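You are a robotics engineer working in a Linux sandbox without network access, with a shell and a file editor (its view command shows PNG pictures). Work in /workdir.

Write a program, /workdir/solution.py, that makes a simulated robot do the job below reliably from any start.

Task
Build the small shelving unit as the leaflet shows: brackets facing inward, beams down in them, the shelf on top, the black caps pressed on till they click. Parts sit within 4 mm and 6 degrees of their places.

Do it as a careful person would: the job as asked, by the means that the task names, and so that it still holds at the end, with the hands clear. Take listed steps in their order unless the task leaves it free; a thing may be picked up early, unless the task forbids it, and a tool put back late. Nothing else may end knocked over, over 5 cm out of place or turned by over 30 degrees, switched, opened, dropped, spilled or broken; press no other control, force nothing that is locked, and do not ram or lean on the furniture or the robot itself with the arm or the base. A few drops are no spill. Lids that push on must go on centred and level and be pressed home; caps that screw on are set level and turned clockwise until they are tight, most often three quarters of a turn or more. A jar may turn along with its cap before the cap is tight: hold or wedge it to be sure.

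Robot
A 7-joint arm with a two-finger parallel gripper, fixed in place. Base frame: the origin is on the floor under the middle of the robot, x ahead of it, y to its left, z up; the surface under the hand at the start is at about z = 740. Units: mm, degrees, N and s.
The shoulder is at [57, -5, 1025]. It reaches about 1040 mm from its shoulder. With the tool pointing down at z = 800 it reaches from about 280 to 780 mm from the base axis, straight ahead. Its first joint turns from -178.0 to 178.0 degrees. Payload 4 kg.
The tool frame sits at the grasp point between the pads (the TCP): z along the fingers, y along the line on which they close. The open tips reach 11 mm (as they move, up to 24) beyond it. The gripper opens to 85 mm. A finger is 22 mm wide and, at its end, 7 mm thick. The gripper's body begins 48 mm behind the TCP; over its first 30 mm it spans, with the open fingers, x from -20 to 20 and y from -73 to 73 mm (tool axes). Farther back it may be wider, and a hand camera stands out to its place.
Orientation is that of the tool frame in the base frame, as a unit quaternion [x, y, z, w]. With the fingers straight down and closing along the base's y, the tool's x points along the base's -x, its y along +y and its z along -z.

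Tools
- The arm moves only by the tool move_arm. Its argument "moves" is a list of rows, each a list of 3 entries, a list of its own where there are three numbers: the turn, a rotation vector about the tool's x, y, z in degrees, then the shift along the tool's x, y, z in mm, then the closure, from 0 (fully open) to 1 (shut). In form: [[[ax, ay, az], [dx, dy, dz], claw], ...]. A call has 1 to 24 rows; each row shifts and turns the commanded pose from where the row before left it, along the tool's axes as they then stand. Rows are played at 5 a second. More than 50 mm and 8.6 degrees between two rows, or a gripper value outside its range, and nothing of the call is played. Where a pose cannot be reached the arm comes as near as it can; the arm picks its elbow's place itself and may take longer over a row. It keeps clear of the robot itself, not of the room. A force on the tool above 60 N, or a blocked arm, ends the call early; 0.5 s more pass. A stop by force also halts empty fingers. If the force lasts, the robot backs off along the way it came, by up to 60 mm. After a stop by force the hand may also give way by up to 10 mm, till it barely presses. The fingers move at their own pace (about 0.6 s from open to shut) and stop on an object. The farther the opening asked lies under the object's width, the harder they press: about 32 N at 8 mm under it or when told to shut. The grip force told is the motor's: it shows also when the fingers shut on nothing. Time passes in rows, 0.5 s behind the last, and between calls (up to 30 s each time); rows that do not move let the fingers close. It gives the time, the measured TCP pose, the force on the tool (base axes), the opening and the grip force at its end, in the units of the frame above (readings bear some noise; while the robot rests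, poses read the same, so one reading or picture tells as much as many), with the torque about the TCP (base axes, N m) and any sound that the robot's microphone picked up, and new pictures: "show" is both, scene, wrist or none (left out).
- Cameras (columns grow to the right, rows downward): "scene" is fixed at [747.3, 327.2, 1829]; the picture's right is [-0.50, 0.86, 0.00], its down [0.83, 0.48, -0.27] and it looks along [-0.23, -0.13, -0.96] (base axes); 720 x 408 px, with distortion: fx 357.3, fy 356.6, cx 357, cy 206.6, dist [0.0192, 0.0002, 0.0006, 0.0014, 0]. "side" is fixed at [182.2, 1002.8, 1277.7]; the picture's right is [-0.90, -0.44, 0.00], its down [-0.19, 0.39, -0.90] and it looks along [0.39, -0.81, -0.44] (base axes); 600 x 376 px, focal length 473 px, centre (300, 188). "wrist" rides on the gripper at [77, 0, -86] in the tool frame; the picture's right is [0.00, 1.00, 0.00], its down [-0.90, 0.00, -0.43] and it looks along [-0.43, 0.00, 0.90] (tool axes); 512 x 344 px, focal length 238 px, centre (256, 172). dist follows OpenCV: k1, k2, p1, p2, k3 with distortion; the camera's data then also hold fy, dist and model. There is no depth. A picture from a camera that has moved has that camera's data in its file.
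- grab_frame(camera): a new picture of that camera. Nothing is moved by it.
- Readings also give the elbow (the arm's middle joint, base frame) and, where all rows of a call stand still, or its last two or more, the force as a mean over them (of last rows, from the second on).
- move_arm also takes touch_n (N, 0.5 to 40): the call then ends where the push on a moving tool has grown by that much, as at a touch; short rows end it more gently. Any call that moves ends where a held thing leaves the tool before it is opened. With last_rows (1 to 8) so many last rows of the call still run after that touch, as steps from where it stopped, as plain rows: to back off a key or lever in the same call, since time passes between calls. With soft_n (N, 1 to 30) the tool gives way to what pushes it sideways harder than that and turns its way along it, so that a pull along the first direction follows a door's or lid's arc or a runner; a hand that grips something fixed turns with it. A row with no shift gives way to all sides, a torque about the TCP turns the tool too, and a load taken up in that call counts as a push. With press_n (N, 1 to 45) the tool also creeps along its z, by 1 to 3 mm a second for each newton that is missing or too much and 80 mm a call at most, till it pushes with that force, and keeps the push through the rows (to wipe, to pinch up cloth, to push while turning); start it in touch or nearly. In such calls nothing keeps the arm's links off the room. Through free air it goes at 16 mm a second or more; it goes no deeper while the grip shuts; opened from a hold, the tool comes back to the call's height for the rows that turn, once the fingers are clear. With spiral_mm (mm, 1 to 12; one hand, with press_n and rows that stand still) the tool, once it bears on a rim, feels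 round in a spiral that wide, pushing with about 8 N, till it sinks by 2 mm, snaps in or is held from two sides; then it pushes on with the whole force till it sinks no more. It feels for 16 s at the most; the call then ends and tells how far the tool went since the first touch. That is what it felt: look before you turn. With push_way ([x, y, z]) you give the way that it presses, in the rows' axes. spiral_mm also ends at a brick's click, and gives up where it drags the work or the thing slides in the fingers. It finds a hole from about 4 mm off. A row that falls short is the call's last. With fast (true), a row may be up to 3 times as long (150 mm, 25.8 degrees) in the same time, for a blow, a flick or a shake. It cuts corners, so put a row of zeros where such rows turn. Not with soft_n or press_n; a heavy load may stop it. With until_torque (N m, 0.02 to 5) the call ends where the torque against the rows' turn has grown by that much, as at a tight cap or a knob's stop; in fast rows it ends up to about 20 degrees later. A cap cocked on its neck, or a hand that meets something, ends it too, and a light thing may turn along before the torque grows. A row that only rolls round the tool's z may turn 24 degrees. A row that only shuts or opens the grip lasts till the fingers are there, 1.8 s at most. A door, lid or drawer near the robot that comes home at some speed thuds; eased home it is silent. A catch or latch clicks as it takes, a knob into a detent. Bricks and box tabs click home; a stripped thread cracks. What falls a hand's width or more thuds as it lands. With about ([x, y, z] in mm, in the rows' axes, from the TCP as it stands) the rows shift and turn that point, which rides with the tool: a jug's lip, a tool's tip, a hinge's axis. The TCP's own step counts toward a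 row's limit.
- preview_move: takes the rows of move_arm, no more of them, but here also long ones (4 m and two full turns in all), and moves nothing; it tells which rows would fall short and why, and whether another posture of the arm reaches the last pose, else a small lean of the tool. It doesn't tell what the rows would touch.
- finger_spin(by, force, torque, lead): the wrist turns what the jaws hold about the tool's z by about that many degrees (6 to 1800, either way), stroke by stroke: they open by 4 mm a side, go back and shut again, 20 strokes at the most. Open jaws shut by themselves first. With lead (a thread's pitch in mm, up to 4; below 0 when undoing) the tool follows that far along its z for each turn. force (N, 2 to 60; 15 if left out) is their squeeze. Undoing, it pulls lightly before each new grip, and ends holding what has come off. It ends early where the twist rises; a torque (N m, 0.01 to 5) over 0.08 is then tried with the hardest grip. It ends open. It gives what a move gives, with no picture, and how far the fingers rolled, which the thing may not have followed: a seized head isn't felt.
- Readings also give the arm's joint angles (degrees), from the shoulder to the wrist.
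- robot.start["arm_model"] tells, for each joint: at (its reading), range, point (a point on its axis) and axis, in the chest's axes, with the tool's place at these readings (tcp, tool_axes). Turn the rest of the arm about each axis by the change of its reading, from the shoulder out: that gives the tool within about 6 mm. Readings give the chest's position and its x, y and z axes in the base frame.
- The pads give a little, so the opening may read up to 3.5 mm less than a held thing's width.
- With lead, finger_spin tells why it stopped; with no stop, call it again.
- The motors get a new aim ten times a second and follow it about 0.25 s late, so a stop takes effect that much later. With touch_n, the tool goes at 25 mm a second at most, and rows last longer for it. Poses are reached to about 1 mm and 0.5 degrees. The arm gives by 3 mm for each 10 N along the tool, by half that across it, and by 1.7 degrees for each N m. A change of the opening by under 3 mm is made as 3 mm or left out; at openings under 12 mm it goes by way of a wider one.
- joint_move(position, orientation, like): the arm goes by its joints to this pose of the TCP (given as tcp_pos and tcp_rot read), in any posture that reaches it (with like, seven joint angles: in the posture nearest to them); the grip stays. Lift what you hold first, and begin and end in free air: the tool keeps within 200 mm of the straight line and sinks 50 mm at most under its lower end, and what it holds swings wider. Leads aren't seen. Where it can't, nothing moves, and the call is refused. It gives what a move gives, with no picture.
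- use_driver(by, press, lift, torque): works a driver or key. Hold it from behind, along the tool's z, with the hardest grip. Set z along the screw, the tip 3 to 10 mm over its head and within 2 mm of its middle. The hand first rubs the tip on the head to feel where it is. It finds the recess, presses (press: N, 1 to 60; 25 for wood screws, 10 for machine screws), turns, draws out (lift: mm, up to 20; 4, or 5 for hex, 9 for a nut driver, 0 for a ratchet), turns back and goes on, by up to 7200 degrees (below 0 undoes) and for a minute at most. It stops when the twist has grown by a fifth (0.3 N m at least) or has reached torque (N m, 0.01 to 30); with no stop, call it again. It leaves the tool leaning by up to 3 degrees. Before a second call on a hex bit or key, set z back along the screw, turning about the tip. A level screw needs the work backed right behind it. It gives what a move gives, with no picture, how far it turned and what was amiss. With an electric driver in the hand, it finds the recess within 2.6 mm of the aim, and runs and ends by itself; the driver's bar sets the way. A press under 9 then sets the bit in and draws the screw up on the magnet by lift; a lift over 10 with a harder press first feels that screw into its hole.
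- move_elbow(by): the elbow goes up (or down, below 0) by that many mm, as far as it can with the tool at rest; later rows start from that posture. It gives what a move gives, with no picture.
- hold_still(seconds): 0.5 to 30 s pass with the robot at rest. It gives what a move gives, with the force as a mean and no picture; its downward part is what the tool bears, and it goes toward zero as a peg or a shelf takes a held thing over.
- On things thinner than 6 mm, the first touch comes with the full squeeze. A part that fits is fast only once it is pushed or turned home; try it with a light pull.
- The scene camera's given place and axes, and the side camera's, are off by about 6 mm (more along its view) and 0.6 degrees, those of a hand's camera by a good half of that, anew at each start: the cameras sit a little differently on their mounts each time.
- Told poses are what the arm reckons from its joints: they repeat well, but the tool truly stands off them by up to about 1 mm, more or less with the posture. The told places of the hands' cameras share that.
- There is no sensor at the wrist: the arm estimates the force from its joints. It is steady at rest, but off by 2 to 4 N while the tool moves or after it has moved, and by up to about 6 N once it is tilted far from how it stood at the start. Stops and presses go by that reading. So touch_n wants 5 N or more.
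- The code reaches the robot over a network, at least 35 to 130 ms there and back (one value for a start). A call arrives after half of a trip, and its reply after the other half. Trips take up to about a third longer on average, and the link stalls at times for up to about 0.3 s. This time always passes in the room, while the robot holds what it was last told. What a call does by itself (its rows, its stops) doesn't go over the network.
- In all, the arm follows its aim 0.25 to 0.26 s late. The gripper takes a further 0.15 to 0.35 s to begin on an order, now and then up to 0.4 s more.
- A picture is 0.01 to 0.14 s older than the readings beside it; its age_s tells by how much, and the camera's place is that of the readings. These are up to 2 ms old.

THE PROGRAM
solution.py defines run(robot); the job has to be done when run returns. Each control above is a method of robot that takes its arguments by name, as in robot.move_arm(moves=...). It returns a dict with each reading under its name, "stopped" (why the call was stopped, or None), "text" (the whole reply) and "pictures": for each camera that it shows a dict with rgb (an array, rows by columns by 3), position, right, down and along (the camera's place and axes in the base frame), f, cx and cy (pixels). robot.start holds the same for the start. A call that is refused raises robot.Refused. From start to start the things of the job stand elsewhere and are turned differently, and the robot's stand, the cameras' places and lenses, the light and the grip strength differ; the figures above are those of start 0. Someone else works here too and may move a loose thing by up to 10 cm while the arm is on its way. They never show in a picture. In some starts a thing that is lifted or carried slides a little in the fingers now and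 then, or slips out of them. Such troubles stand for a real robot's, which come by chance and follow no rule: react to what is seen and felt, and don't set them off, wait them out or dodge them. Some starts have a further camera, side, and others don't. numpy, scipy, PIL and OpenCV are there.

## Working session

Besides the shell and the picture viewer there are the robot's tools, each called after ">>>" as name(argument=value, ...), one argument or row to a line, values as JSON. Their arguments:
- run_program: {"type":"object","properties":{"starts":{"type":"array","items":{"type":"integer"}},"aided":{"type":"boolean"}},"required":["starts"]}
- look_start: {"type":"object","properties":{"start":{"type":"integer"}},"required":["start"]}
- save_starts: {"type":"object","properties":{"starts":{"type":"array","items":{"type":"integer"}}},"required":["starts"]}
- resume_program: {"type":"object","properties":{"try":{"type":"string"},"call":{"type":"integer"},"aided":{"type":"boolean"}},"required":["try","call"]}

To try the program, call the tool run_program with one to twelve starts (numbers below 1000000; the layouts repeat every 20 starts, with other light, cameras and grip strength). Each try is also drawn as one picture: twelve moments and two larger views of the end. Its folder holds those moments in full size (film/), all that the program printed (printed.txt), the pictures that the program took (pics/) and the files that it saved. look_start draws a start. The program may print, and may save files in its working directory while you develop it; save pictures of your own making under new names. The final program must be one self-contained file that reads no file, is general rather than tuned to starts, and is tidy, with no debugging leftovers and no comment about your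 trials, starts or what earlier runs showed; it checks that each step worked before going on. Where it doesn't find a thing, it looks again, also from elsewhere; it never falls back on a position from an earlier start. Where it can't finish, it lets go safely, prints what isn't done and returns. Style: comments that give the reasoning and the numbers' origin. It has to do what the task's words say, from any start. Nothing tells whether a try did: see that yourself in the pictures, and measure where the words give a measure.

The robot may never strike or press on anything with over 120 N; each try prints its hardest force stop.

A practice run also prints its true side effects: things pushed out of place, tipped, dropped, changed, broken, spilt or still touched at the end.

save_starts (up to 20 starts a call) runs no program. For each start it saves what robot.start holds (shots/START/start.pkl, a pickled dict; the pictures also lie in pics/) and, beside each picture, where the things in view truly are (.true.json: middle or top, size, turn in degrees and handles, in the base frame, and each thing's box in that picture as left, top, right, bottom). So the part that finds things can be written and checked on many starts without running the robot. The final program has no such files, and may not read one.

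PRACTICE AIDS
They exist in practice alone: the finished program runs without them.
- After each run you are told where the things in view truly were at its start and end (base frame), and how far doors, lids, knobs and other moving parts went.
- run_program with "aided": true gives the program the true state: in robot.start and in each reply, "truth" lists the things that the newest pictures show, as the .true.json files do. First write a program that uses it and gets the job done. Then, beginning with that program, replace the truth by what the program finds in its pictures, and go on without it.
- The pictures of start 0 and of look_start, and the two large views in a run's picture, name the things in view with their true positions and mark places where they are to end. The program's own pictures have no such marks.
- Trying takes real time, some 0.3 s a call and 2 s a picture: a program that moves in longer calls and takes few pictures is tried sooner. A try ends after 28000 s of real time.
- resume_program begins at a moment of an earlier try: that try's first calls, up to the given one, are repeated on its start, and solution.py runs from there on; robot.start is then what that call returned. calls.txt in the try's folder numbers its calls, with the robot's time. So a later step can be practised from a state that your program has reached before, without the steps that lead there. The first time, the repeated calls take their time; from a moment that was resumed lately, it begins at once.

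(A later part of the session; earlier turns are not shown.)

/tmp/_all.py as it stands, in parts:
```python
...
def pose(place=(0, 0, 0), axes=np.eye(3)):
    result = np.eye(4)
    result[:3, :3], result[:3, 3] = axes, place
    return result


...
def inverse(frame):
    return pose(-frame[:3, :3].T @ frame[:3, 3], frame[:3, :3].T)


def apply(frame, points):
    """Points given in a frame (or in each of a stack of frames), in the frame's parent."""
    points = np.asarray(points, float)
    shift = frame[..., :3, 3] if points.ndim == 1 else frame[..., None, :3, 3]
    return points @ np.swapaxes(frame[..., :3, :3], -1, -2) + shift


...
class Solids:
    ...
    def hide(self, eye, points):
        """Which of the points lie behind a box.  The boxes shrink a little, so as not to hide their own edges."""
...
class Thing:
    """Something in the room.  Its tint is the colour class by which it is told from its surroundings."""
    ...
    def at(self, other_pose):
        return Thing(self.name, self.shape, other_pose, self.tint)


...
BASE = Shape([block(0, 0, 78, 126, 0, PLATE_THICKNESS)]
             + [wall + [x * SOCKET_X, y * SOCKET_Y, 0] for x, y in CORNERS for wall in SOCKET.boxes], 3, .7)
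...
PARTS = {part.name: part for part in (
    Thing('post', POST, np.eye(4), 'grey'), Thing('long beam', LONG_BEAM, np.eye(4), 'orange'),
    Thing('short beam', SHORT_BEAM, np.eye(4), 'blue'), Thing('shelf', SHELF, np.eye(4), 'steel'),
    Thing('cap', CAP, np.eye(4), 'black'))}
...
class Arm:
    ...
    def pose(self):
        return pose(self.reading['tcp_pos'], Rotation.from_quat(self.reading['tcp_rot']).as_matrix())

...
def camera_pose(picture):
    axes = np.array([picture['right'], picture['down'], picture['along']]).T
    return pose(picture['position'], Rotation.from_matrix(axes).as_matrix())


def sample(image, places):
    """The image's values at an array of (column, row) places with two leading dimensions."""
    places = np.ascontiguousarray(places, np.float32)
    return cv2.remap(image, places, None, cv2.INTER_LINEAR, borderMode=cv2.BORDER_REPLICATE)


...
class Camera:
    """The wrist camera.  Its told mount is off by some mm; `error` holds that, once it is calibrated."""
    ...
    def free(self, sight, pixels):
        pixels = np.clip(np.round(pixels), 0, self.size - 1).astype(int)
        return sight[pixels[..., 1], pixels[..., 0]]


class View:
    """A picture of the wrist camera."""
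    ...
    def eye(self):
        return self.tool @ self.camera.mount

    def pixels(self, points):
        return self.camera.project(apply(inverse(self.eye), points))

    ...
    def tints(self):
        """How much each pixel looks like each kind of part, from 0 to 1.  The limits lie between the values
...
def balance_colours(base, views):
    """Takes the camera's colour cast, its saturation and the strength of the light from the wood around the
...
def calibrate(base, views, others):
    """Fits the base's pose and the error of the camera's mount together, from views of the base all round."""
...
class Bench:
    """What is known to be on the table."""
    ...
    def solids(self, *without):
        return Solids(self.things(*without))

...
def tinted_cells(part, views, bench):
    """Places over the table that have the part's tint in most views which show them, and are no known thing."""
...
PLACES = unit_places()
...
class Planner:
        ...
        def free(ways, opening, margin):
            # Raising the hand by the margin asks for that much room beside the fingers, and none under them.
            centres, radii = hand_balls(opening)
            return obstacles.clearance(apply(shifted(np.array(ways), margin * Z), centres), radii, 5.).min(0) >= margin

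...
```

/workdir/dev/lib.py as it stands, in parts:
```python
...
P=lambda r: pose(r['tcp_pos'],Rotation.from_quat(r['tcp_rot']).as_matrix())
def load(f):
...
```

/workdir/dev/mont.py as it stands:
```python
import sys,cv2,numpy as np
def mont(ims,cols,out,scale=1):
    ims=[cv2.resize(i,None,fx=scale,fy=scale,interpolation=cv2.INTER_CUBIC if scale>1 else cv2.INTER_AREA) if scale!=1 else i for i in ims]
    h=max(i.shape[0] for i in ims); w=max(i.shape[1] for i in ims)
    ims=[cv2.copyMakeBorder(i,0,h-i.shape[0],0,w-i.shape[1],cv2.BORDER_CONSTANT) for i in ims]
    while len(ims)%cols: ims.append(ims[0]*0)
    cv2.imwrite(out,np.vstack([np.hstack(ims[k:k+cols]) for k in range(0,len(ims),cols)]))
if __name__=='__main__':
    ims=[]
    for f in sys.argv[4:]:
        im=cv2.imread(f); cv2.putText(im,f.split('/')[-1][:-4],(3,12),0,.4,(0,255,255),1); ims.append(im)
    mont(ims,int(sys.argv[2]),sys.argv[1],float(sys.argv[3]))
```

```bash
cd /workdir; cat dev/lg.sh; grep -n "survey" runs/021_start33/log.txt | head -3 | cut -c1-420; dev/lg.sh 021_start33 860 1070 170; cat src/50_search*
```

```text
#!/bin/bash
# lg.sh run from to : compact log between times
awk -v a=$2 -v b=$3 '$1+0>=a && $1+0<=b' runs/$1*/log.txt | grep -v "check (\|let go\|! step\|free hand$\|audit$\|as much as was" | sed -E 's/ +/ /g; s/\[ /[/g; s/ \]/]/g; s/-0\. /0 /g; s/([0-9])\.([] ])/\1\2/g; s/ #[0-9]+ / /; s/ F \[[^]]*\]//' | cut -c1-${4:-170}
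2:  69.3 #46 v15 survey [('post', 95, -190, 80), ('post', 95, -246, 80), ('post', 95, -302, 80), ('post', 95, -358, 80), ('shelf', 51, 270, 14), ('long ', -22, -275, 11), ('long ', 25, -275, 11), ('short', -118, -173, 11), ('short', -69, -275, 11), ('cap', -41, 409, 4), ('cap', -129, 339, 8), ('cap', -87, 258, 8), ('cap', -118, 109, 8)] missing {}
209:1132.3 #614 v148 survey [] missing {'cap': 1}
210:1283.7 #690 v172 survey [] missing {'cap': 1}
 879.5 v115 hollow side 1 (up 1.0): 0.044
 879.5 v115 hollow side 1 (up 1.0): 0.014
 879.5 v115 inspect cap 0.36 [-86.9 258.4 8] x[0.05 -1 -0] z[0 0 1] | err [11.9 63.5 0.5] tilt 0 yaw -161.0
 879.5 v115 plan ('cap', 1) lean 0>0 c1.7 open+22/22 grip [0 0 18] 
 883.8 v116 ! confirm the cap has moved
 885.8 v116 == cap 
 906.1 v118 hollow side 1 (up 1.0): 0.014
 906.1 v118 hollow side 1 (up 1.0): 0.020
 906.1 v118 inspect cap 0.68 [-129.5 338.8 8] x[0.91 0.41 -0] z[0 0 1] | err [0.2 -1.1 0.5] tilt 0 yaw -66.0
 906.1 v118 plan ('cap', 1) lean 0>0 c1.7 open+22/22 grip [0 0 18] 
 920.8 v119 confirm [0.1 0.2 0 0 0 -0.5] last view [56 75] | err [0.3 -0.9 0.5] tilt 0 yaw -66.0
 926.8 v120 held 0.59 moved [-0.4 0 -0.5 0 -0.1 0] w 24.8 | err [1.1 -0.9 -0] tilt 1 yaw -66.0
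 930.2 v121 held 0.76 moved [0 -0.5 0 0 0 -0] w 24.8 | err [1 -0.8 -0.3] tilt 0 yaw -66.0
 936.3 v122 held 0.76 moved [0 0 0 0 0 0] w 24.8 | err [0.1 -1.3 0.1] tilt 1 yaw 180.0
 936.3 v122 seat [0.7] [-0.6 -0.1 0 0] part [0.7 -1.4 27.6]
 938.4 v123 held 0.76 moved [0 0 0 0 0 0] w 24.8 | err [0.3 -1 0.1] tilt 1 yaw 180.0
 938.4 v123 seat [0.64] [-0.4 -0.1 0 0] part [-0.3 -0.1 27.6]
 942.2 v124 held 0.72 moved [0 0 0 0 0 0] w 24.8 | err [0 -1.5 0.5] tilt 1 yaw 180.0
 942.2 v124 press from z 935.4
 944.8 v124 robot: snap w 24.8
 946.5 v124 pressed 1 z 934.2
 950.1 v124 == cap 
 960.0 v126 hollow side 1 (up 0.8): 0.017
 960.0 v126 hollow side 1 (up 0.8): 0.048
 960.0 v126 inspect cap 0.51 [-41 410.1 4.6] x[-0.07 -0.82 0.56] z[0.05 0.56 0.83] | err [0.6 -0.8 1.1] tilt 29 yaw 175.0
 960.0 v126 plan None lean 4>29 c4.0 open+22/22 grip [10.3 0 17.8] [-115 360 8] x[1 0 0] z[0 0 1]
 964.0 v127 confirm [-0.1 -0.1 0.1 0 -0.5 -0.1] last view [40 72] | err [0.5 -0.7 1.2] tilt 29 yaw 175.0
 970.2 v128 held 0.67 moved [-0.2 0 -0.2 0 -0.1 -0] w 24.8 | err [1.4 -0.9 0.2] tilt 31 yaw 176.0
 974.0 v129 held 0.86 moved [0.1 -0.5 0 0 0 0] w 24.8 | err [1.2 -0.7 0.1] tilt 31 yaw 176.0
 978.4 v130 held 0.76 moved [-0.1 0 -0.1 0 0 0] w 24.8 | err [0.8 -0.5 -0.2] tilt 3 yaw -90.0
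1005.6 v132 hollow side 1 (up 1.0): 0.024
1005.6 v132 hollow side 1 (up 1.0): 0.051
1005.6 v132 inspect cap 0.68 [-116.2 360.1 8] x[0 1 0] z[0 0 1] | err [0.5 -0.8 0.5] tilt 0 yaw -90.0
1005.6 v132 plan ('cap', 2) lean 0>0 c2.0 open+22/22 grip [0 0 18] 
1025.8 v133 confirm [0.1 0.1 0 0 0 -0.3] last view [44 75] | err [0.4 -0.7 0.5] tilt 0 yaw -90.0
1032.0 v134 held 0.69 moved [0 -0.6 -0.1 0 0 -0] w 24.8 | err [0.5 -0.4 -0.6] tilt 0 yaw -91.0
1035.4 v135 held 0.74/0.81 moved [-0.1 0 -0.1 0 0 0] w 24.8 | err [0.1 -0.8 0.3] tilt 0 yaw -91.0
1044.7 v136 held 0.71/0.78 moved [0 0 0 0 0 -0] w 24.8 | err [-0.5 -0.7 -0.2] tilt 0 yaw 90.0
1044.7 v136 seat [0.8] [0 0.3 0 0] part [0.2 -1.3 28.3]
1048.7 v137 held 0.70/0.77 moved [0 0.5 0 0 0 -0] w 24.8 | err [0.2 -1.7 0.2] tilt 0 yaw 90.0
1048.7 v137 press from z 936.0
1051.3 v137 robot: snap w 24.8
1052.9 v137 pressed 1 z 934.7
1056.9 v137 == cap 
1066.5 v139 ! inspect the cap is not where it was
# ---------------------------------------------------------------- finding the parts

CELL = 4.


def tinted_cells(part, views, bench):
    """Places over the table that have the part's tint in most views which show them, and are no known thing."""
    grid = bench.table.pose @ pose([-230, -560, -5], CELL * np.eye(3))
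    columns, rows = np.meshgrid(np.arange(133, dtype=np.float32), np.arange(280, dtype=np.float32))
    votes, counts = np.zeros((2, 51, *rows.shape), np.float32)
    solids = bench.obstacles()
    # Small things and the leaflet show all sorts of colours, so only large, plain faces count as background.
    plain = np.array([half[:2].min() > 50 and thing.tint != part.tint and thing is not bench.keep_out
                      for thing, half in zip(solids.owners, solids.halves)] + [False])
    wooden = np.array([thing is bench.board for thing in solids.owners] + [False])
    for view in views:
        camera, evidence = view.camera, view.tints[part.tint]
        if part.name == 'cap':  # a dark patch of over 45 px is a shadow
            evidence = cv2.morphologyEx(evidence, cv2.MORPH_TOPHAT, np.ones((45, 45)))
        depth, owner = view.render(solids)
        if part.name == 'post':  # only on the wood does its grey stand out
            evidence = np.where(wooden[owner], evidence, view.tints['slotted'])
        background = cv2.erode((plain[owner] & view.sight).astype(np.uint8), np.ones((3, 3)))
        maps = cv2.merge([evidence, background * np.minimum(depth, 1e4)])
        lens = np.c_[np.diag([camera.focal, camera.focal, 1])[:, :2], np.r_[camera.centre, 1]]
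        projection = (lens @ (inverse(view.eye) @ grid)[:3]).astype(np.float32)
        for layer in range(len(votes)):
            plane = np.c_[projection[:, :2], projection[:, 3] + layer * projection[:, 2]]
            seen = cv2.warpPerspective(maps, plane, rows.shape[::-1], flags=cv2.WARP_INVERSE_MAP | cv2.INTER_NEAREST)
            distance = plane[2, 0] * columns + plane[2, 1] * rows + plane[2, 2]
            shown = (distance > 0) & (distance < seen[..., 1])
            votes[layer] += seen[..., 0] * shown
            counts[layer] += shown
    # The .8 keeps out what only one view shows, which tells nothing about depth.
    cells = apply(grid, np.argwhere(votes / (counts + .8) > .56)[:, ::-1])
    if part.name in ('cap', 'shelf') and len(cells):  # these stay close to what they lie on
        cells = cells[solids.clearance(cells[:, None], 0.) < 22]
    return cells


def densest_bar(cells, length, radius):
    """Middle and direction of the bar of this size that holds the most cells, and which cells those are."""
    def inside(middle, direction):
        along = (cells - middle) @ direction
        return (abs(along) < length / 2 + CELL) & (((cells - middle) ** 2).sum(1) - along ** 2 < radius ** 2)

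    ends = cells[np.random.default_rng(0).integers(len(cells), size=(3000, 2))]
    ends = ends[np.linalg.norm(ends[:, 0] - ends[:, 1], axis=1) < length][:150]
    members = max((inside(pair.mean(0), unit(pair[0] - pair[1])) for pair in ends), key=np.sum)
    for _ in range(4):
        middle = cells[members].mean(0)
        direction = np.linalg.svd(cells[members] - middle, full_matrices=False)[2][0]
        members = inside(middle, direction)
    return middle, direction, members


def frame_along(direction):
    """Axes with x along the direction and y level."""
    side = unit(np.cross(Z, direction) + 1e-6 * Y)
    return np.c_[direction, side, np.cross(direction, side)]


def guesses(name, middle, direction):
    """Poses from which to start fitting a part that lies about there, its longest side about that way."""
    along = pose(middle, frame_along(direction))
    if name == 'cap':  # flat, tipped or on its side
        return [turned(yaw * Z, middle) @ turned(tip * X) @ turned(twirl * Z)
                for tip, yaws, twirls in ((0, (0, 30, 60), (0,)), (32, range(0, 360, 45), (0, 30, 60)),
                                          (90, range(0, 180, 30), (0,)))
                for yaw in yaws for twirl in twirls]
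    if name == 'shelf':
        return [turned((heading(direction) + yaw) * Z, middle) for yaw in range(0, 180, 10)]
    if name == 'post':
        return [along @ turned(end * Y) @ turned(roll * Z) for end in (-90, 90) for roll in range(0, 360, 30)]
    return [along @ turned(roll * X, (0, side, 0)) for roll in (0, 90, -25, 25) for side in (-7, 0, 7)]


def headroom(part, at, others):
    """How far the part can sink from this pose; below 0 if it has sunk into something, by up to 10 mm.
    It is taken 3 mm smaller all round, so that it does not catch on an edge that it merely lies next to."""
    points = apply(at, part.shape.skin) + part.shape.inward @ at[:3, :3].T * [1, 1, 0]
    return others.travel(points + 10 * Z, -Z) - 10


def landed(part, start, others):
    """The pose raised or lowered till the part touches what is under it, if that is near."""
    sink = headroom(part, start, others)
    return shifted(start, -sink * Z) if sink < 30 else start


def levelled(at):
    """The pose turned the shortest way till one of its axes is upright, and the angle of that turn."""
    axis = np.argmax(abs(at[2, :3]))
    face = np.sign(at[2, axis]) * at[:3, axis]
    return pose(at[:3, 3], spin(unit(np.cross(face, Z)) * lean(face)) @ at[:3, :3]), lean(face)


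def tint_share(part, views, others):
    """How much of what the views show of the part has its tint."""
    points = apply(part.pose, part.shape.boxes[0].mean(0) + .6 * (part.shape.points - part.shape.boxes[0].mean(0)))
    values = [np.zeros(1)]
    for view in views:
        pixels = view.pixels(points)
        shown = view.camera.free(view.sight, pixels) & ~others.hide(view.eye[:3, 3], points)
        values.append(sample(view.tints[part.tint], pixels[None])[0][shown])
    return np.concatenate(values).mean()


def best_fit(part, starts, views, others):
    """The best of the fits from these poses, and its score: its support, if it rests on something in its tint."""
    def scored(start, prior, reaches):
        fitted, share = fit(part.at(start), views, others, prior, reaches, resting=True)
        depths = others.contacts(apply(fitted.pose, part.shape.skin), 5.)[2]
        rests = share > .25 and len(depths) > 0 and depths.max() < 2
        return fitted, share * float(ramp(tint_share(fitted, views, others), .15, .45)) if rests else 0

    def attempt(start, reaches):
        free, score = scored(start, LOOSE, reaches)
        flat, tilt = levelled(free.pose)
        if tilt > 15 or score < .3:
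            return free, score * .87
        # Lying flat is far likelier than nearly so, which is worth an eighth of the score.
        stays_flat = trust([20, 20, .1, .03, .03, 30], pose(axes=flat[:3, :3].T))
        return best([scored(landed(part, flat, others), stays_flat, FINE), (free, score * .87)])

    def best(entries):
        return max(entries, key=lambda entry: entry[1])

    found = best([attempt(landed(part, start, others), reaches) for start in starts for reaches in (FINE, WIDE)])
    # A part fits nearly as well when slid along its long edges, so that is tried till it no longer helps.
    slides = [axis * share * size for axis, size in zip((X, Y, Z), np.diff(part.shape.boxes[0], axis=0)[0])
              if size > 100 for share in (-.14, -.06, .06, .14)]
    for _ in range(3):
        earlier, found = found, best([found] + [attempt(found[0].pose @ pose(slide), WIDE) for slide in slides])
        if found[1] < earlier[1] + .02:
            break
    return found


def find_parts(name, count, views, bench):
    """Adds up to `count` parts of this kind that the views show to the bench's loose parts."""
    part = PARTS[name]
    cells = tinted_cells(part, views, bench)
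    sizes = np.sort(np.diff(part.shape.boxes[0], axis=0)[0])
    for _ in range(count + 4):
        if not count or len(cells) < 20:
            break
        middle, direction, members = densest_bar(cells, sizes[2], max(sizes[1] / 2 + CELL, 13))
        solids = bench.solids()
        showing = [view for view in views if view.camera.free(view.sight, view.pixels(middle))
                   and not solids.hide(view.eye[:3, 3], middle[None])[0]] or views
        nearest = sorted(showing, key=lambda view: np.linalg.norm(view.eye[:3, 3] - middle))[:4]
        found, share = best_fit(part, guesses(name, middle, direction), nearest, solids)
        if share > .4:
            bench.loose.append(found)
            members |= Solids([found]).clearance(cells[:, None], 0.) < 10
            count -= 1
        cells = cells[~members]
```

```bash
cd /workdir; cat src/40_pilot*
```

```text
# ---------------------------------------------------------------- the bench and the ways over it

class Bench:
    """What is known to be on the table."""

    def __init__(self, board_pose):
        self.lay_out(board_pose)

    def lay_out(self, board_pose):
        """Starts over with the kit as it is delivered: nothing built, and posts to be expected in their holders."""
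        self.base, self.board = Thing('base', BASE, board_pose, 'steel'), Thing('board', BOARD, board_pose)
        self.table, self.keep_out = Thing('table', TABLE, board_pose), Thing('wall', KEEP_OUT, board_pose)
        self.loose = [PARTS['post'].at(board_pose @ turned(-90 * Z, (x, y, POST_LENGTH / 2))) for x, y in HOLDERS]
        self.built = {}  # by their place

    def forget(self, part):
        self.loose = [other for other in self.loose if other is not part]
        self.built = {place: other for place, other in self.built.items() if other is not part}

    def furniture(self):
        return [self.table, self.board, Thing('fixtures', FIXTURES, self.board.pose, 'black'), self.base]

    def things(self, *without):
        return [thing for thing in self.furniture() + list(self.built.values()) + self.loose if thing not in without]

    def solids(self, *without):
        return Solids(self.things(*without))

    def obstacles(self, *without):
        return Solids(self.things(*without) + [self.keep_out])


class NoWay(Trouble):
    """No way to a pose was found; the arm has not moved."""


def dense(path):
    """A path as a stack of poses, close enough together for nothing to slip through between them."""
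    return np.array(path[:1] + [step for start, end in zip(path, path[1:]) for step in line(start, end, 12, 4)])


class Pilot:
    """Takes the hand, with what it holds, from one pose in free air to another, and to viewpoints."""

    BERTH = 18.  # kept from all things on the way: room for errors of some mm and for a part that slides
    SWING_BERTH = 30.  # in a move by the joints; that may also sink 50 mm under the way that is expected

    def __init__(self, robot, bench):
        self.robot, self.bench = robot, bench
        self.arm, self.kinematics = Arm(robot), Kinematics(robot.start)
        self.camera = Camera(robot.start['pictures']['wrist'], self.arm.pose)
        self.held = None  # the part in the hand, with its pose in the tool frame as last seen
        self.grasp = None  # that pose as the pads hold it, free of the errors of any one picture

    def clearance(self, tools, obstacles, enough=BERTH, opening=0.):
        centres, radii = hand_balls(max(self.arm.width, FULL_OPENING * (1 - self.arm.closure), opening))
        if self.held:
            points = apply(self.held.pose, np.r_[self.held.shape.corners, self.held.shape.skin[::5]])
            centres, radii = np.r_[centres, points], np.r_[radii, np.zeros(len(points))]
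        return obstacles.clearance(apply(tools, centres), radii, enough)

    def _rise(self, tool, joints, obstacles):
        """Yields the steps of a way up, as (pose, joint angles), for as long as it is free.  It is straight, except
        where the joints run out or things are near: there the tool steps aside, backs off, comes upright or rolls."""
        kinematics, least = self.kinematics, -np.inf
        for _ in range(24):
            back, spare = -tool[:3, 2], min(kinematics.margin(joints) - .3, 2)
            least = max(least, min(self.clearance(tool, obstacles) - 2, 3))
            upright = spin(unit(np.cross(back, Z)) * min(lean(back), 8))
            turns = [np.eye(3), upright, spin(8 * back) @ upright, spin(-8 * back) @ upright]
            shifts = [30 * Z + 20 * aside for aside in (0 * X, X, -X, Y, -Y)] + [30 * back, 3 * Z]
            options = []
            for shift, turn in itertools.product(shifts, turns):
                at = pose(tool[:3, 3] + shift, turn @ tool[:3, :3])
                after, margin = kinematics.track(joints, [at])
                room = self.clearance(dense([tool, at]), obstacles, self.SWING_BERTH + 5)
                if margin > spare and room.min() > least:
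                    want = (self.SWING_BERTH + 5 - room[-1]) / 2 + max(20 - margin, 0) / 2 + (30 - shift[2]) / 4
                    options.append((want + bool(options), at, after))  # the first one is the plainest
                    if not want:
                        break
            if not options:
                return
            _, tool, joints = min(options, key=lambda option: option[0])
            yield tool, joints

    def rise(self, height):
        way = []
        for tool, _ in self._rise(self.arm.aim, self.arm.joints, self.bench.obstacles()):
            if tool[2, 3] > height + 30:
                break
            way.append(tool)
        self.arm.follow(way)

    def _postures(self, path):
        """(Least joint margin along a path, joint angles at its start) for some places of the elbow, best first."""
        options = []
        for swivel in (0, -20, 20, -40, 40):
            joints = self.kinematics.postures(path[0][None], swivel)[0]
            options.append((min(self.kinematics.track(joints, path)[1], 20) - abs(swivel) / 12, joints))
        return sorted(options, key=lambda option: -option[0])

    def _crossings(self, goal, joints, obstacles):
        """Yields the ways up from where the hand is and from the goal, from low to high."""
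        ways = [(self.arm.aim, self.arm.joints)], [(goal, joints)]
        rises = [self._rise(*way[0], obstacles) for way in ways]
        yield ways
        for height in np.arange(max(self.arm.aim[2, 3], goal[2, 3]) - 15, TABLE_HEIGHT + 480, 30):
            for way, rise in zip(ways, rises):
                while way[-1][0][2, 3] < height and (step := next(rise, None)):
                    way.append(step)
            yield ways

    def _swing_over(self, up, down, first, last, obstacles):
        """Rises, crosses by the joints and comes down, if there is a free way for that.  Tells whether there was."""
        stops = np.linspace(first, last, 31)
        swept = np.array([self.kinematics.forward(joints)[0] for joints in stops[:-1]] + down[:1])
        if self.clearance(np.r_[swept, shifted(swept, -30 * Z)], obstacles, self.SWING_BERTH).min() < self.SWING_BERTH:
            return False
        self.arm.follow(up[1:])
        # The robot may refuse a long swing, so that is split; a leg that it still refuses is played as rows.
        leg = 30 // (1 + int(abs(last - first).max() / 125))
        for end in range(leg, 31, leg):
            if not self.arm.swing(swept[end], stops[end]):
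                self.arm.follow(list(swept[end - leg + 1:end + 1]))
        self.arm.follow(down[1:])
        return True

    def go(self, goal, then=()):
        """Goes to the goal by the lowest free way, arriving in a posture that allows the poses that follow."""
        arm, kinematics, obstacles = self.arm, self.kinematics, self.bench.obstacles()
        onward = [goal] + [step for first, second in zip([goal, *then], then) for step in line(first, second)]
        spare = min(kinematics.margin(arm.joints) - 1, 4)
        for best, joints in self._postures(onward)[:3]:
            for ups, downs in self._crossings(goal, joints, obstacles) if best > -2 else ():
                up, down = [tool for tool, _ in ups], [tool for tool, _ in downs[::-1]]
                if self.clearance(dense([up[-1], down[0]]), obstacles).min() >= self.BERTH:
                    path = up[1:] + line(up[-1], down[0]) + down[1:]
                    arrival, margin = kinematics.track(arm.joints, path)
                    # The present posture is kept if it is nearly as good as the best, and its elbow stays up.
                    if margin > spare and kinematics.track(arrival, onward)[1] > np.clip(best - 3, 0, 10) \
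                            and abs(arrival[2]) < 50:
                        arm.follow(path)
                        return
                if kinematics.track(downs[-1][1], down + onward)[1] > min(best, 4) - 2 \
                        and self._swing_over(up, down, ups[-1][1], downs[-1][1], obstacles):
                    return
        raise NoWay('no free way')

    def picture(self):
        self.arm.rest()  # the picture is older than its pose, so the arm must have settled
        return View(self.camera, self.robot.grab_frame(camera='wrist')['pictures']['wrist'], self.arm.width)

    def look(self, points, distance, earlier=(), without=(), floor=0., yaws=range(-150, 151, 30), facing=Z):
        """A picture of these points from about that far and from the side they are `facing`, where most of them
        show and no earlier view stood.  The hand stays over `floor`; `without` holds the things looked at."""
        camera, middle = self.camera, points.mean(0)
        # The middle goes where the picture is free of the fingers: 37 px over its centre.
        sight_line = camera.mount[:3, :3] @ unit(camera.ray(camera.centre - [0, 37]))
        options = list(itertools.product(yaws, range(-15, 46, 15) if facing is Z else range(-45, 76, 15),
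                                         (1, 1.25, 1.6, 2)))
        axes = np.array([tool_axes(heading(middle) + yaw, tilt) for yaw, tilt, _ in options])
        scales, directions = np.array(options)[:, 2], axes @ sight_line
        eyes = middle - directions * distance * scales[:, None]
        tools = np.array([pose(eye - turn @ camera.mount[:3, 3], turn) for eye, turn in zip(eyes, axes)])
        usable = (self.kinematics.ease(tools) > 8) & (tools[:, 2, 3] > floor) \
            & (self.clearance(tools, self.bench.obstacles(), 30., FULL_OPENING) >= 30)
        novelty = .05 + ramp(-directions @ facing, .2, .75)
        for view in earlier:  # views 35 degrees apart tell depth well enough
            angles = np.degrees(np.arccos(np.clip(directions @ unit(middle - view.eye[:3, 3]), -1, 1)))
            novelty *= .15 + .85 * ramp(angles, 0, 35)
        solids, sight, scores = self.bench.solids(*without), camera.open_sight(FULL_OPENING), np.zeros(len(tools))
        for n in np.flatnonzero(usable):
            shown = camera.free(sight, camera.project(apply(inverse(tools[n] @ camera.mount), points)))
            shown &= ~solids.hide(eyes[n], points)
            way, turn = apart(self.arm.aim, tools[n])
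            scores[n] = shown.mean() * novelty[n] / scales[n] / (1 + way / 3000 + turn / 900)
        for n in np.argsort(-scores)[:6]:
            if scores[n] > 0:
                try:
                    self.go(tools[n])
                    self.arm.set_opening(FULL_OPENING)
                    return self.picture()
                except NoWay:
                    pass
        raise NoWay('no viewpoint')
```

```bash
cd /workdir; grep -n "v11[3-6] \|v13[89] \|v148 " runs/021_start33/log.txt | cut -c1-150 | head -20; ls runs/021_start33/pics/*wrist.png | sed 's/.*\///' | sort -n | awk -F_ '$1>440 && $1<620' | tr '\n' ' '; cat dev/lib.py
```

```text
147: 848.5 #452 v113   held 0.72 moved [ 0.1 -0.   0.  -0.   0.   0. ] w 24.8 F [0.2 1.6 0.7] | err [-0.3 -1.2 -0.4] tilt 0 yaw -180.0
148: 848.5 #452 v113     press from z 937.4
149: 851.9 #457 v113     robot:  snap F [-1.8, 0.5, 16.3] w 24.8
150: 853.5 #458 v113     pressed 1 F [0.  0.3 0. ] z 936.1
151: 853.5 #458 v113   let go
152: 857.4 #461 v113 == cap 
153: 879.5 #470 v115     hollow side 1 (up 1.0): 0.044
154: 879.5 #470 v115     hollow side 1 (up 1.0): 0.014
155: 879.5 #470 v115   inspect cap 0.36 [-86.9 258.4   8. ] x[ 0.05 -1.   -0.  ] z[ 0. -0.  1.] | err [11.9 63.5  0.5] tilt 0 yaw -161.0
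156: 879.5 #470 v115   plan ('cap', 1) lean 0>0 c1.7 open+22/22 grip [ 0.  0. 18.] 
157: 883.8 #473 v116   ! confirm the cap has moved
158: 883.8 #473 v116   ! step the cap has moved
159: 883.8 #473 v116 free hand
160: 885.8 #474 v116 audit
161: 885.8 #474 v116 == cap 
205:1066.5 #583 v139   ! inspect the cap is not where it was
206:1066.5 #583 v139   ! step the cap is not where it was
207:1066.5 #583 v139 free hand
208:1069.4 #584 v139 audit
209:1132.3 #614 v148 survey [] missing {'cap': 1}
443_wrist.png 447_wrist.png 452_wrist.png 456_wrist.png 459_wrist.png 466_wrist.png 469_wrist.png 472_wrist.png 475_wrist.png 481_wrist.png 486_wrist.png 489_wrist.png 496_wrist.png 499_wrist.png 511_wrist.png 518_wrist.png 521_wrist.png 525_wrist.png 531_wrist.png 537_wrist.png 543_wrist.png 546_wrist.png 549_wrist.png 552_wrist.png 555_wrist.png 566_wrist.png 569_wrist.png 572_wrist.png 577_wrist.png 581_wrist.png 584_wrist.png 591_wrist.png 597_wrist.png 605_wrist.png 610_wrist.png 613_wrist.png 617_wrist.png import glob,pickle,json,time,sys,os
_src=''.join(open(f).read() for f in sorted(glob.glob('/workdir/src/*.py')))
open('/tmp/_all.py','w').write(_src)
exec(compile(_src,'/tmp/_all.py','exec'))
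sys.path.insert(0,'/workdir/dev')
from mont import mont
np.set_printoptions(precision=2,suppress=True,linewidth=160)
P=lambda r: pose(r['tcp_pos'],Rotation.from_quat(r['tcp_rot']).as_matrix())
def load(f):
    D=pickle.load(open(f,'rb')); s=D['start']
    cam=Camera(s['pictures']['wrist'],P(s))
    V=[View(cam,e['picture'],e['last']['gripper_width']) for e in D['log']]
    for v,e in zip(V,D['log']): v.tag=e.get('tag'); v.truth=e.get('truth')
    st=int(f.split('start')[-1].split('/')[0])
    truth=json.load(open(f'/workdir/shots/{st%20}/pics/000_scene.true.json'))['things']
    c=[x for x in truth if x['name']=='shelving post'][0]['centre']
    B=np.array([413+50*round((c[0]-101-413)/50),10+50*round((c[1]+195-10)/50),749.])
    return st,s,cam,V,truth,B
def draw(v,things,others=None,scale=1,colour=(0,255,0),gain=1.0):
    im=np.clip(v.rgb[...,::-1]*gain,0,255).astype('u1'); im=cv2.resize(im,None,fx=scale,fy=scale,interpolation=cv2.INTER_CUBIC)
    for t in things:
        e=Edges(v,t,2,others); px=(v.camera.project(e.local)+.5)*scale-.5
        for p,st,o in zip(px,e.strength,e.offset):
            x,y=np.round(p).astype(int)
            if 0<=x<im.shape[1] and 0<=y<im.shape[0]: im[y,x]=colour if st>.3 and abs(o)<1.5 else (255,0,255)
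    return im
DATA=sorted(glob.glob('/workdir/runs/009_*/data.pkl'))
def prepared(f):
    st,s,cam,V,truth,B=load(f)
    base=Thing('base',BASE,pose(B),'steel')
    b,_=max([fit(base.at(shifted(base.pose,[x,y,0])),V[:1],None,trust([20,20,3,.3,.3,5]),(9,6,4,3)) for x in (-8,0,8) for y in (-8,0,8)],key=lambda e:e[1])
    b,_=calibrate(b,V[:5],None)
    for v in V: v.sight=cam.open_sight(v.width)
    bench=Bench(b.pose); bench.base=b; bench.loose=[]
    balance_colours(b,V[:5])
    return st,s,cam,V,truth,bench
SH={'shelving post':POST,'long beam':LONG_BEAM,'short beam':SHORT_BEAM,'steel shelf':SHELF,'post cap':CAP}
def rough(truth):
    out=[]
    for t in truth:
        if t['name'] in SH:
            c=np.array(t['centre'],float); yaw=t['yaw']
            if t['name']=='shelving post': c+=[-5.5,5.5,0]
            if t['name']=='steel shelf': c[2]-=13; yaw+=90
            T=turned(yaw*Z,c)
            if 'beam' in t['name'] and t['tilt']>60: T=T@turned(90*X)
            out.append(Thing(t['name'],SH[t['name']],T)); out[-1].tilt=t['tilt']
    return out
def ids(v,things):
    S=Solids(things); eye=v.eye; rays=v.camera.rays[::2,::2]@eye[:3,:3].T
    depth=np.full(rays.shape[:2],np.inf); who=np.full(rays.shape[:2],-1)
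    for n in range(len(S.owners)):
        d=S.entry(n,eye[:3,3],rays); m=d<depth; depth[m]=d[m]; who[m]=things.index(S.owners[n])
    who[~v.sight[::2,::2]]=-1
    return who
def crop(v,things,others,c,half=(45,35),scale=4,gain=1.):
    px=v.pixels(np.array(c,float)); im=draw(v,things,others,scale,gain=gain)
    x,y=np.clip(((px-half)*scale).astype(int),0,[(512-2*half[0])*scale,(344-2*half[1])*scale]); return im[y:y+2*half[1]*scale,x:x+2*half[0]*scale]
class Rec:
    """a recorded run"""
    def __init__(s,name):
        s.dir=glob.glob(f'/workdir/runs/{name}*')[0]; D=pickle.load(open(s.dir+'/data.pkl','rb')); s.start=D['start']; s.E=D['views']
        s.cam=Camera(s.start['pictures']['wrist'],P(s.start)); s._v={}
        cal=[n for n,e in enumerate(s.E) if 'locate_base' in e['caller']]; V=[s.view(n) for n in cal[-9:]]
        b=Thing('base',BASE,s.E[cal[-1]]['base'],'steel'); bench=Bench(b.pose)
        b,_=calibrate(b,V[:5],bench.solids(bench.base)); balance_colours(b,V[:5]); b,s.share=calibrate(b,V,bench.solids(bench.base)); s.base=b
    def view(s,n):
        if n not in s._v:
            p=dict(s.E[n]['picture']); p['rgb']=cv2.imdecode(p['rgb'],1); s._v[n]=View(s.cam,p,s.E[n]['width'])
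        return s._v[n]
    def bench(s,n):
        e=s.E[n]; b=Bench(e['board']); b.base=b.base.at(e['base']); b.loose=[PARTS[k].at(p) for k,p in e['loose']]; b.built={k:PARTS[k[0]].at(p) for k,p in e['built'].items()}
        return b
    def held(s,n):
        h=s.E[n]['held']; return h and PARTS[h[0]].at(s.view(n).tool@h[1])
```

```bash
cd /workdir; cat > dev/p.py <<'E'
import sys,cv2,numpy as np,glob
sys.path.insert(0,'/workdir/dev')
from mont import mont
d=glob.glob('/workdir/runs/'+sys.argv[1]+'*')[0]
ims=[]
for n in sys.argv[2:]:
    im=cv2.imread(f'{d}/pics/{int(n):03d}_wrist.png'); cv2.putText(im,n,(3,12),0,.4,(0,255,255)); ims.append(im)
mont(ims,3,'/workdir/v/a.png')
E
python3 dev/p.py 021_start33 472 475 481 591 597 605 610 613 617; ls runs/021_start33/pics/*wrist.png | sed 's/.*\///' | sort -n | awk -F_ '$1>617 && $1<720' | tr '\n' ' '
```

```text
620_wrist.png 631_wrist.png 634_wrist.png 638_wrist.png 641_wrist.png 645_wrist.png 648_wrist.png 652_wrist.png 655_wrist.png 659_wrist.png 662_wrist.png 666_wrist.png 670_wrist.png 673_wrist.png 677_wrist.png 680_wrist.png 683_wrist.png 686_wrist.png 689_wrist.png 692_wrist.png 696_wrist.png 699_wrist.png 703_wrist.png 706_wrist.png 709_wrist.png 712_wrist.png 716_wrist.png 719_wrist.png 
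```

View /workdir/v/a.png

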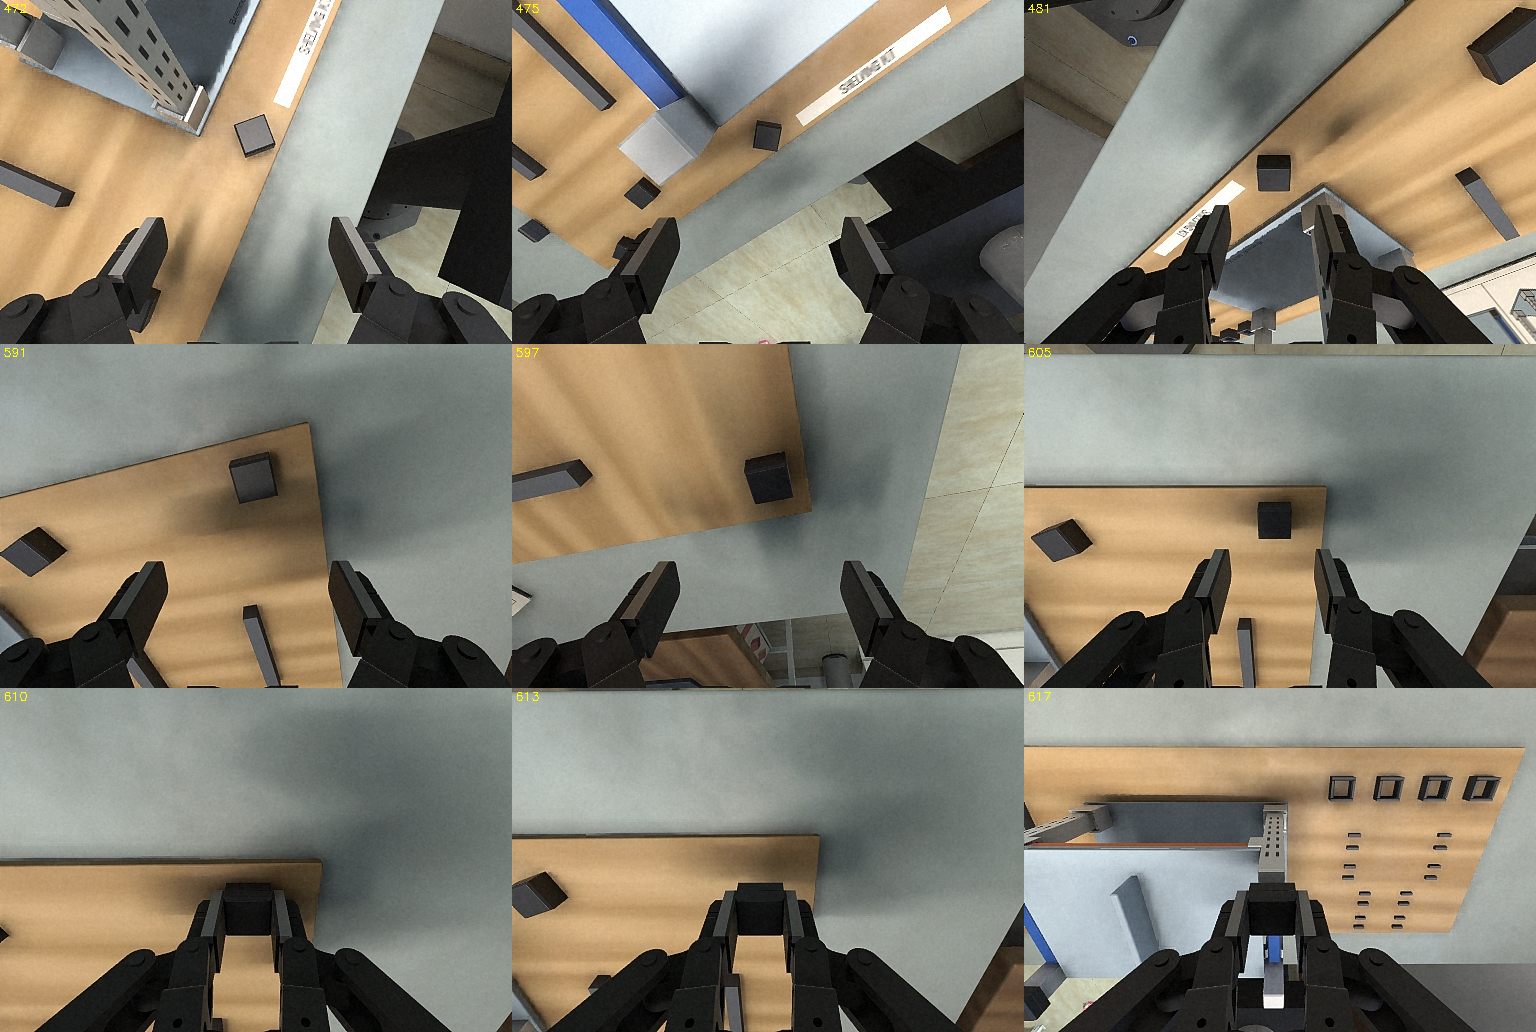

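```bash
cd /workdir; cat > dev/p.py <<'E'
import sys,cv2,numpy as np,glob,os
sys.path.insert(0,'/workdir/dev')
from mont import mont
d=glob.glob('/workdir/runs/'+sys.argv[1]+'*')[0]
F=sorted(glob.glob(d+'/pics/*_wrist.png'),key=lambda f:int(os.path.basename(f).split('_')[0]))
print(len(F),F[0])
ims=[]
for n in sys.argv[2:]:
    im=cv2.imread(F[int(n)]); cv2.putText(im,n+' '+os.path.basename(F[int(n)]),(3,12),0,.4,(0,255,255)); ims.append(im)
mont(ims,3,'/workdir/v/a.png')
E
python3 dev/p.py 021_start33 114 115 116 138 139 146 147 148 145
```

```text
366 /workdir/runs/021_start33/pics/000_wrist.png
```

View /workdir/v/a.png

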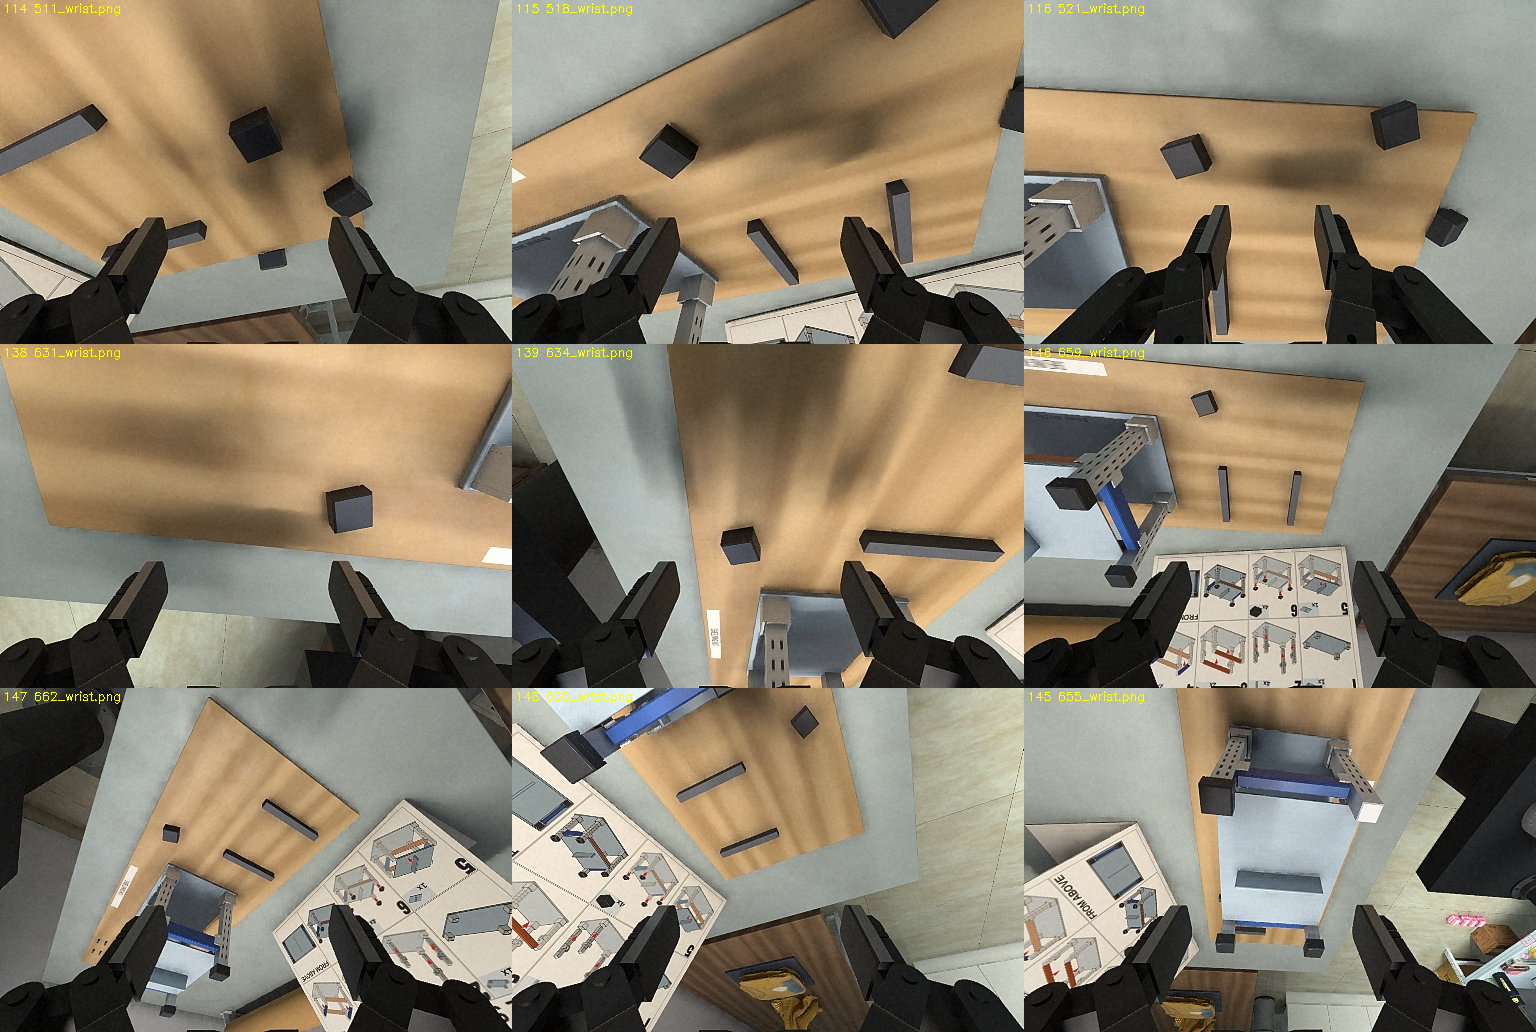

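```bash
cd /workdir/dev; head -1 ../runs/021_start33/log.txt; cat ../runs/021_start33/pics/659_wrist.json; cat > j1.py <<'E'
from lib import *
d='/workdir/runs/021_start33'
F=sorted(glob.glob(d+'/pics/*_wrist.png'),key=lambda f:int(os.path.basename(f).split('_')[0]))
def pic(n):
    p=json.load(open(F[n][:-3]+'json')); p['rgb']=cv2.imread(F[n])[...,::-1].copy(); return p
s=pickle.load(open('/workdir/shots/0/start.pkl','rb'))
p0=pic(0)
cam=Camera(s['pictures']['wrist'],P(s)); cam2=Camera(p0,camera_pose(p0)@inverse(cam.told_mount)); cam=cam2
line0=open(d+'/log.txt').readline(); B=np.array(line0.split('[')[1].split(']')[0].split(),float)
V=[View(cam,pic(n),85) for n in range(1,10)]
b=Thing('base',BASE,pose(B),'steel'); bench=Bench(b.pose)
b,_=calibrate(b,V[:5],bench.solids(bench.base)); balance_colours(b,V[:5]); b,sh=calibrate(b,V,bench.solids(bench.base)); print(sh,cam.wood,cam.gains)
bench=Bench(b.pose); bench.loose=[]
bench.built={k:PARTS[k[0]].at(b.pose@T) for k,T in PLACES.items()}
W=[View(cam,pic(n),85) for n in range(140,149)]
if __name__=='__main__':
    cells=tinted_cells(PARTS['cap'],W,bench); print(len(cells)); print(apply(inverse(b.pose),cells).round()[::max(1,len(cells)//20)])
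    ims=[]
    for v in W[-3:]:
        ims.append(cv2.cvtColor((v.tints['black']*255).astype('u1'),cv2.COLOR_GRAY2BGR))
    mont(ims,3,'/workdir/v/a.png')
    c=apply(b.pose,[-99,195,8])
    for v in W: print(v.pixels(c).round(), cam.free(v.sight,v.pixels(c)), bench.solids().hide(v.eye[:3,3],c[None]), sample(v.tints['black'],v.pixels(c)[None,None]))
E
python3 j1.py
```

```text
  46.0 #28 v9 base [513.1  59.2 749.5] 0.07 cam [ 3.56 -3.35 -4.15 -0.31  0.33  0.03]
{"position": [317.6, 337.5, 1091.1], "right": [-0.0817, 0.9967, 0.0032], "down": [0.7572, 0.06, 0.6504], "along": [0.6481, 0.0556, -0.7596], "f": 238.4, "cx": 256.0, "cy": 172.0, "age_s": 0.033}0.8015303337109454 [ 0.2  -0.3   5.08] [1.07 1.07 1.  ]
4394
[[-106.  180.    3.]
 [ -22.  -44.   11.]
 [ -62.   28.   11.]
 [ -70.   88.   11.]
 [ -62.  -24.   15.]
 [ -62.   52.   15.]
 [ -58.  -88.   19.]
 [ -18.    4.   19.]
 [ -70.   72.   19.]
 [ -42.  -32.   23.]
 [ -58.   56.   23.]
 [ -50.  -76.   27.]
 [ -66.   32.   27.]
 [  34.   96.   27.]
 [  34.  -84.   39.]
 [  38.   88.   51.]
 [  38. -112.   83.]
 [ -74.  -36.   95.]
 [ -78.   48.   99.]
 [ -70.  -28.  107.]
 [ -50.  128.  119.]]
[  826. -1020.] False [False] [[0.]]
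[-187.  -38.] False [ True] [[0.]]
[-65.  -6.] False [ True] [[0.]]
[150. 121.] True [False] [[1.]]
[176. 223.] True [False] [[0.86]]
[289. 212.] True [ True] [[0.]]
[181.  60.] True [False] [[0.52]]
[171. 145.] True [False] [[0.88]]
[292.  36.] True [False] [[1.]]
```

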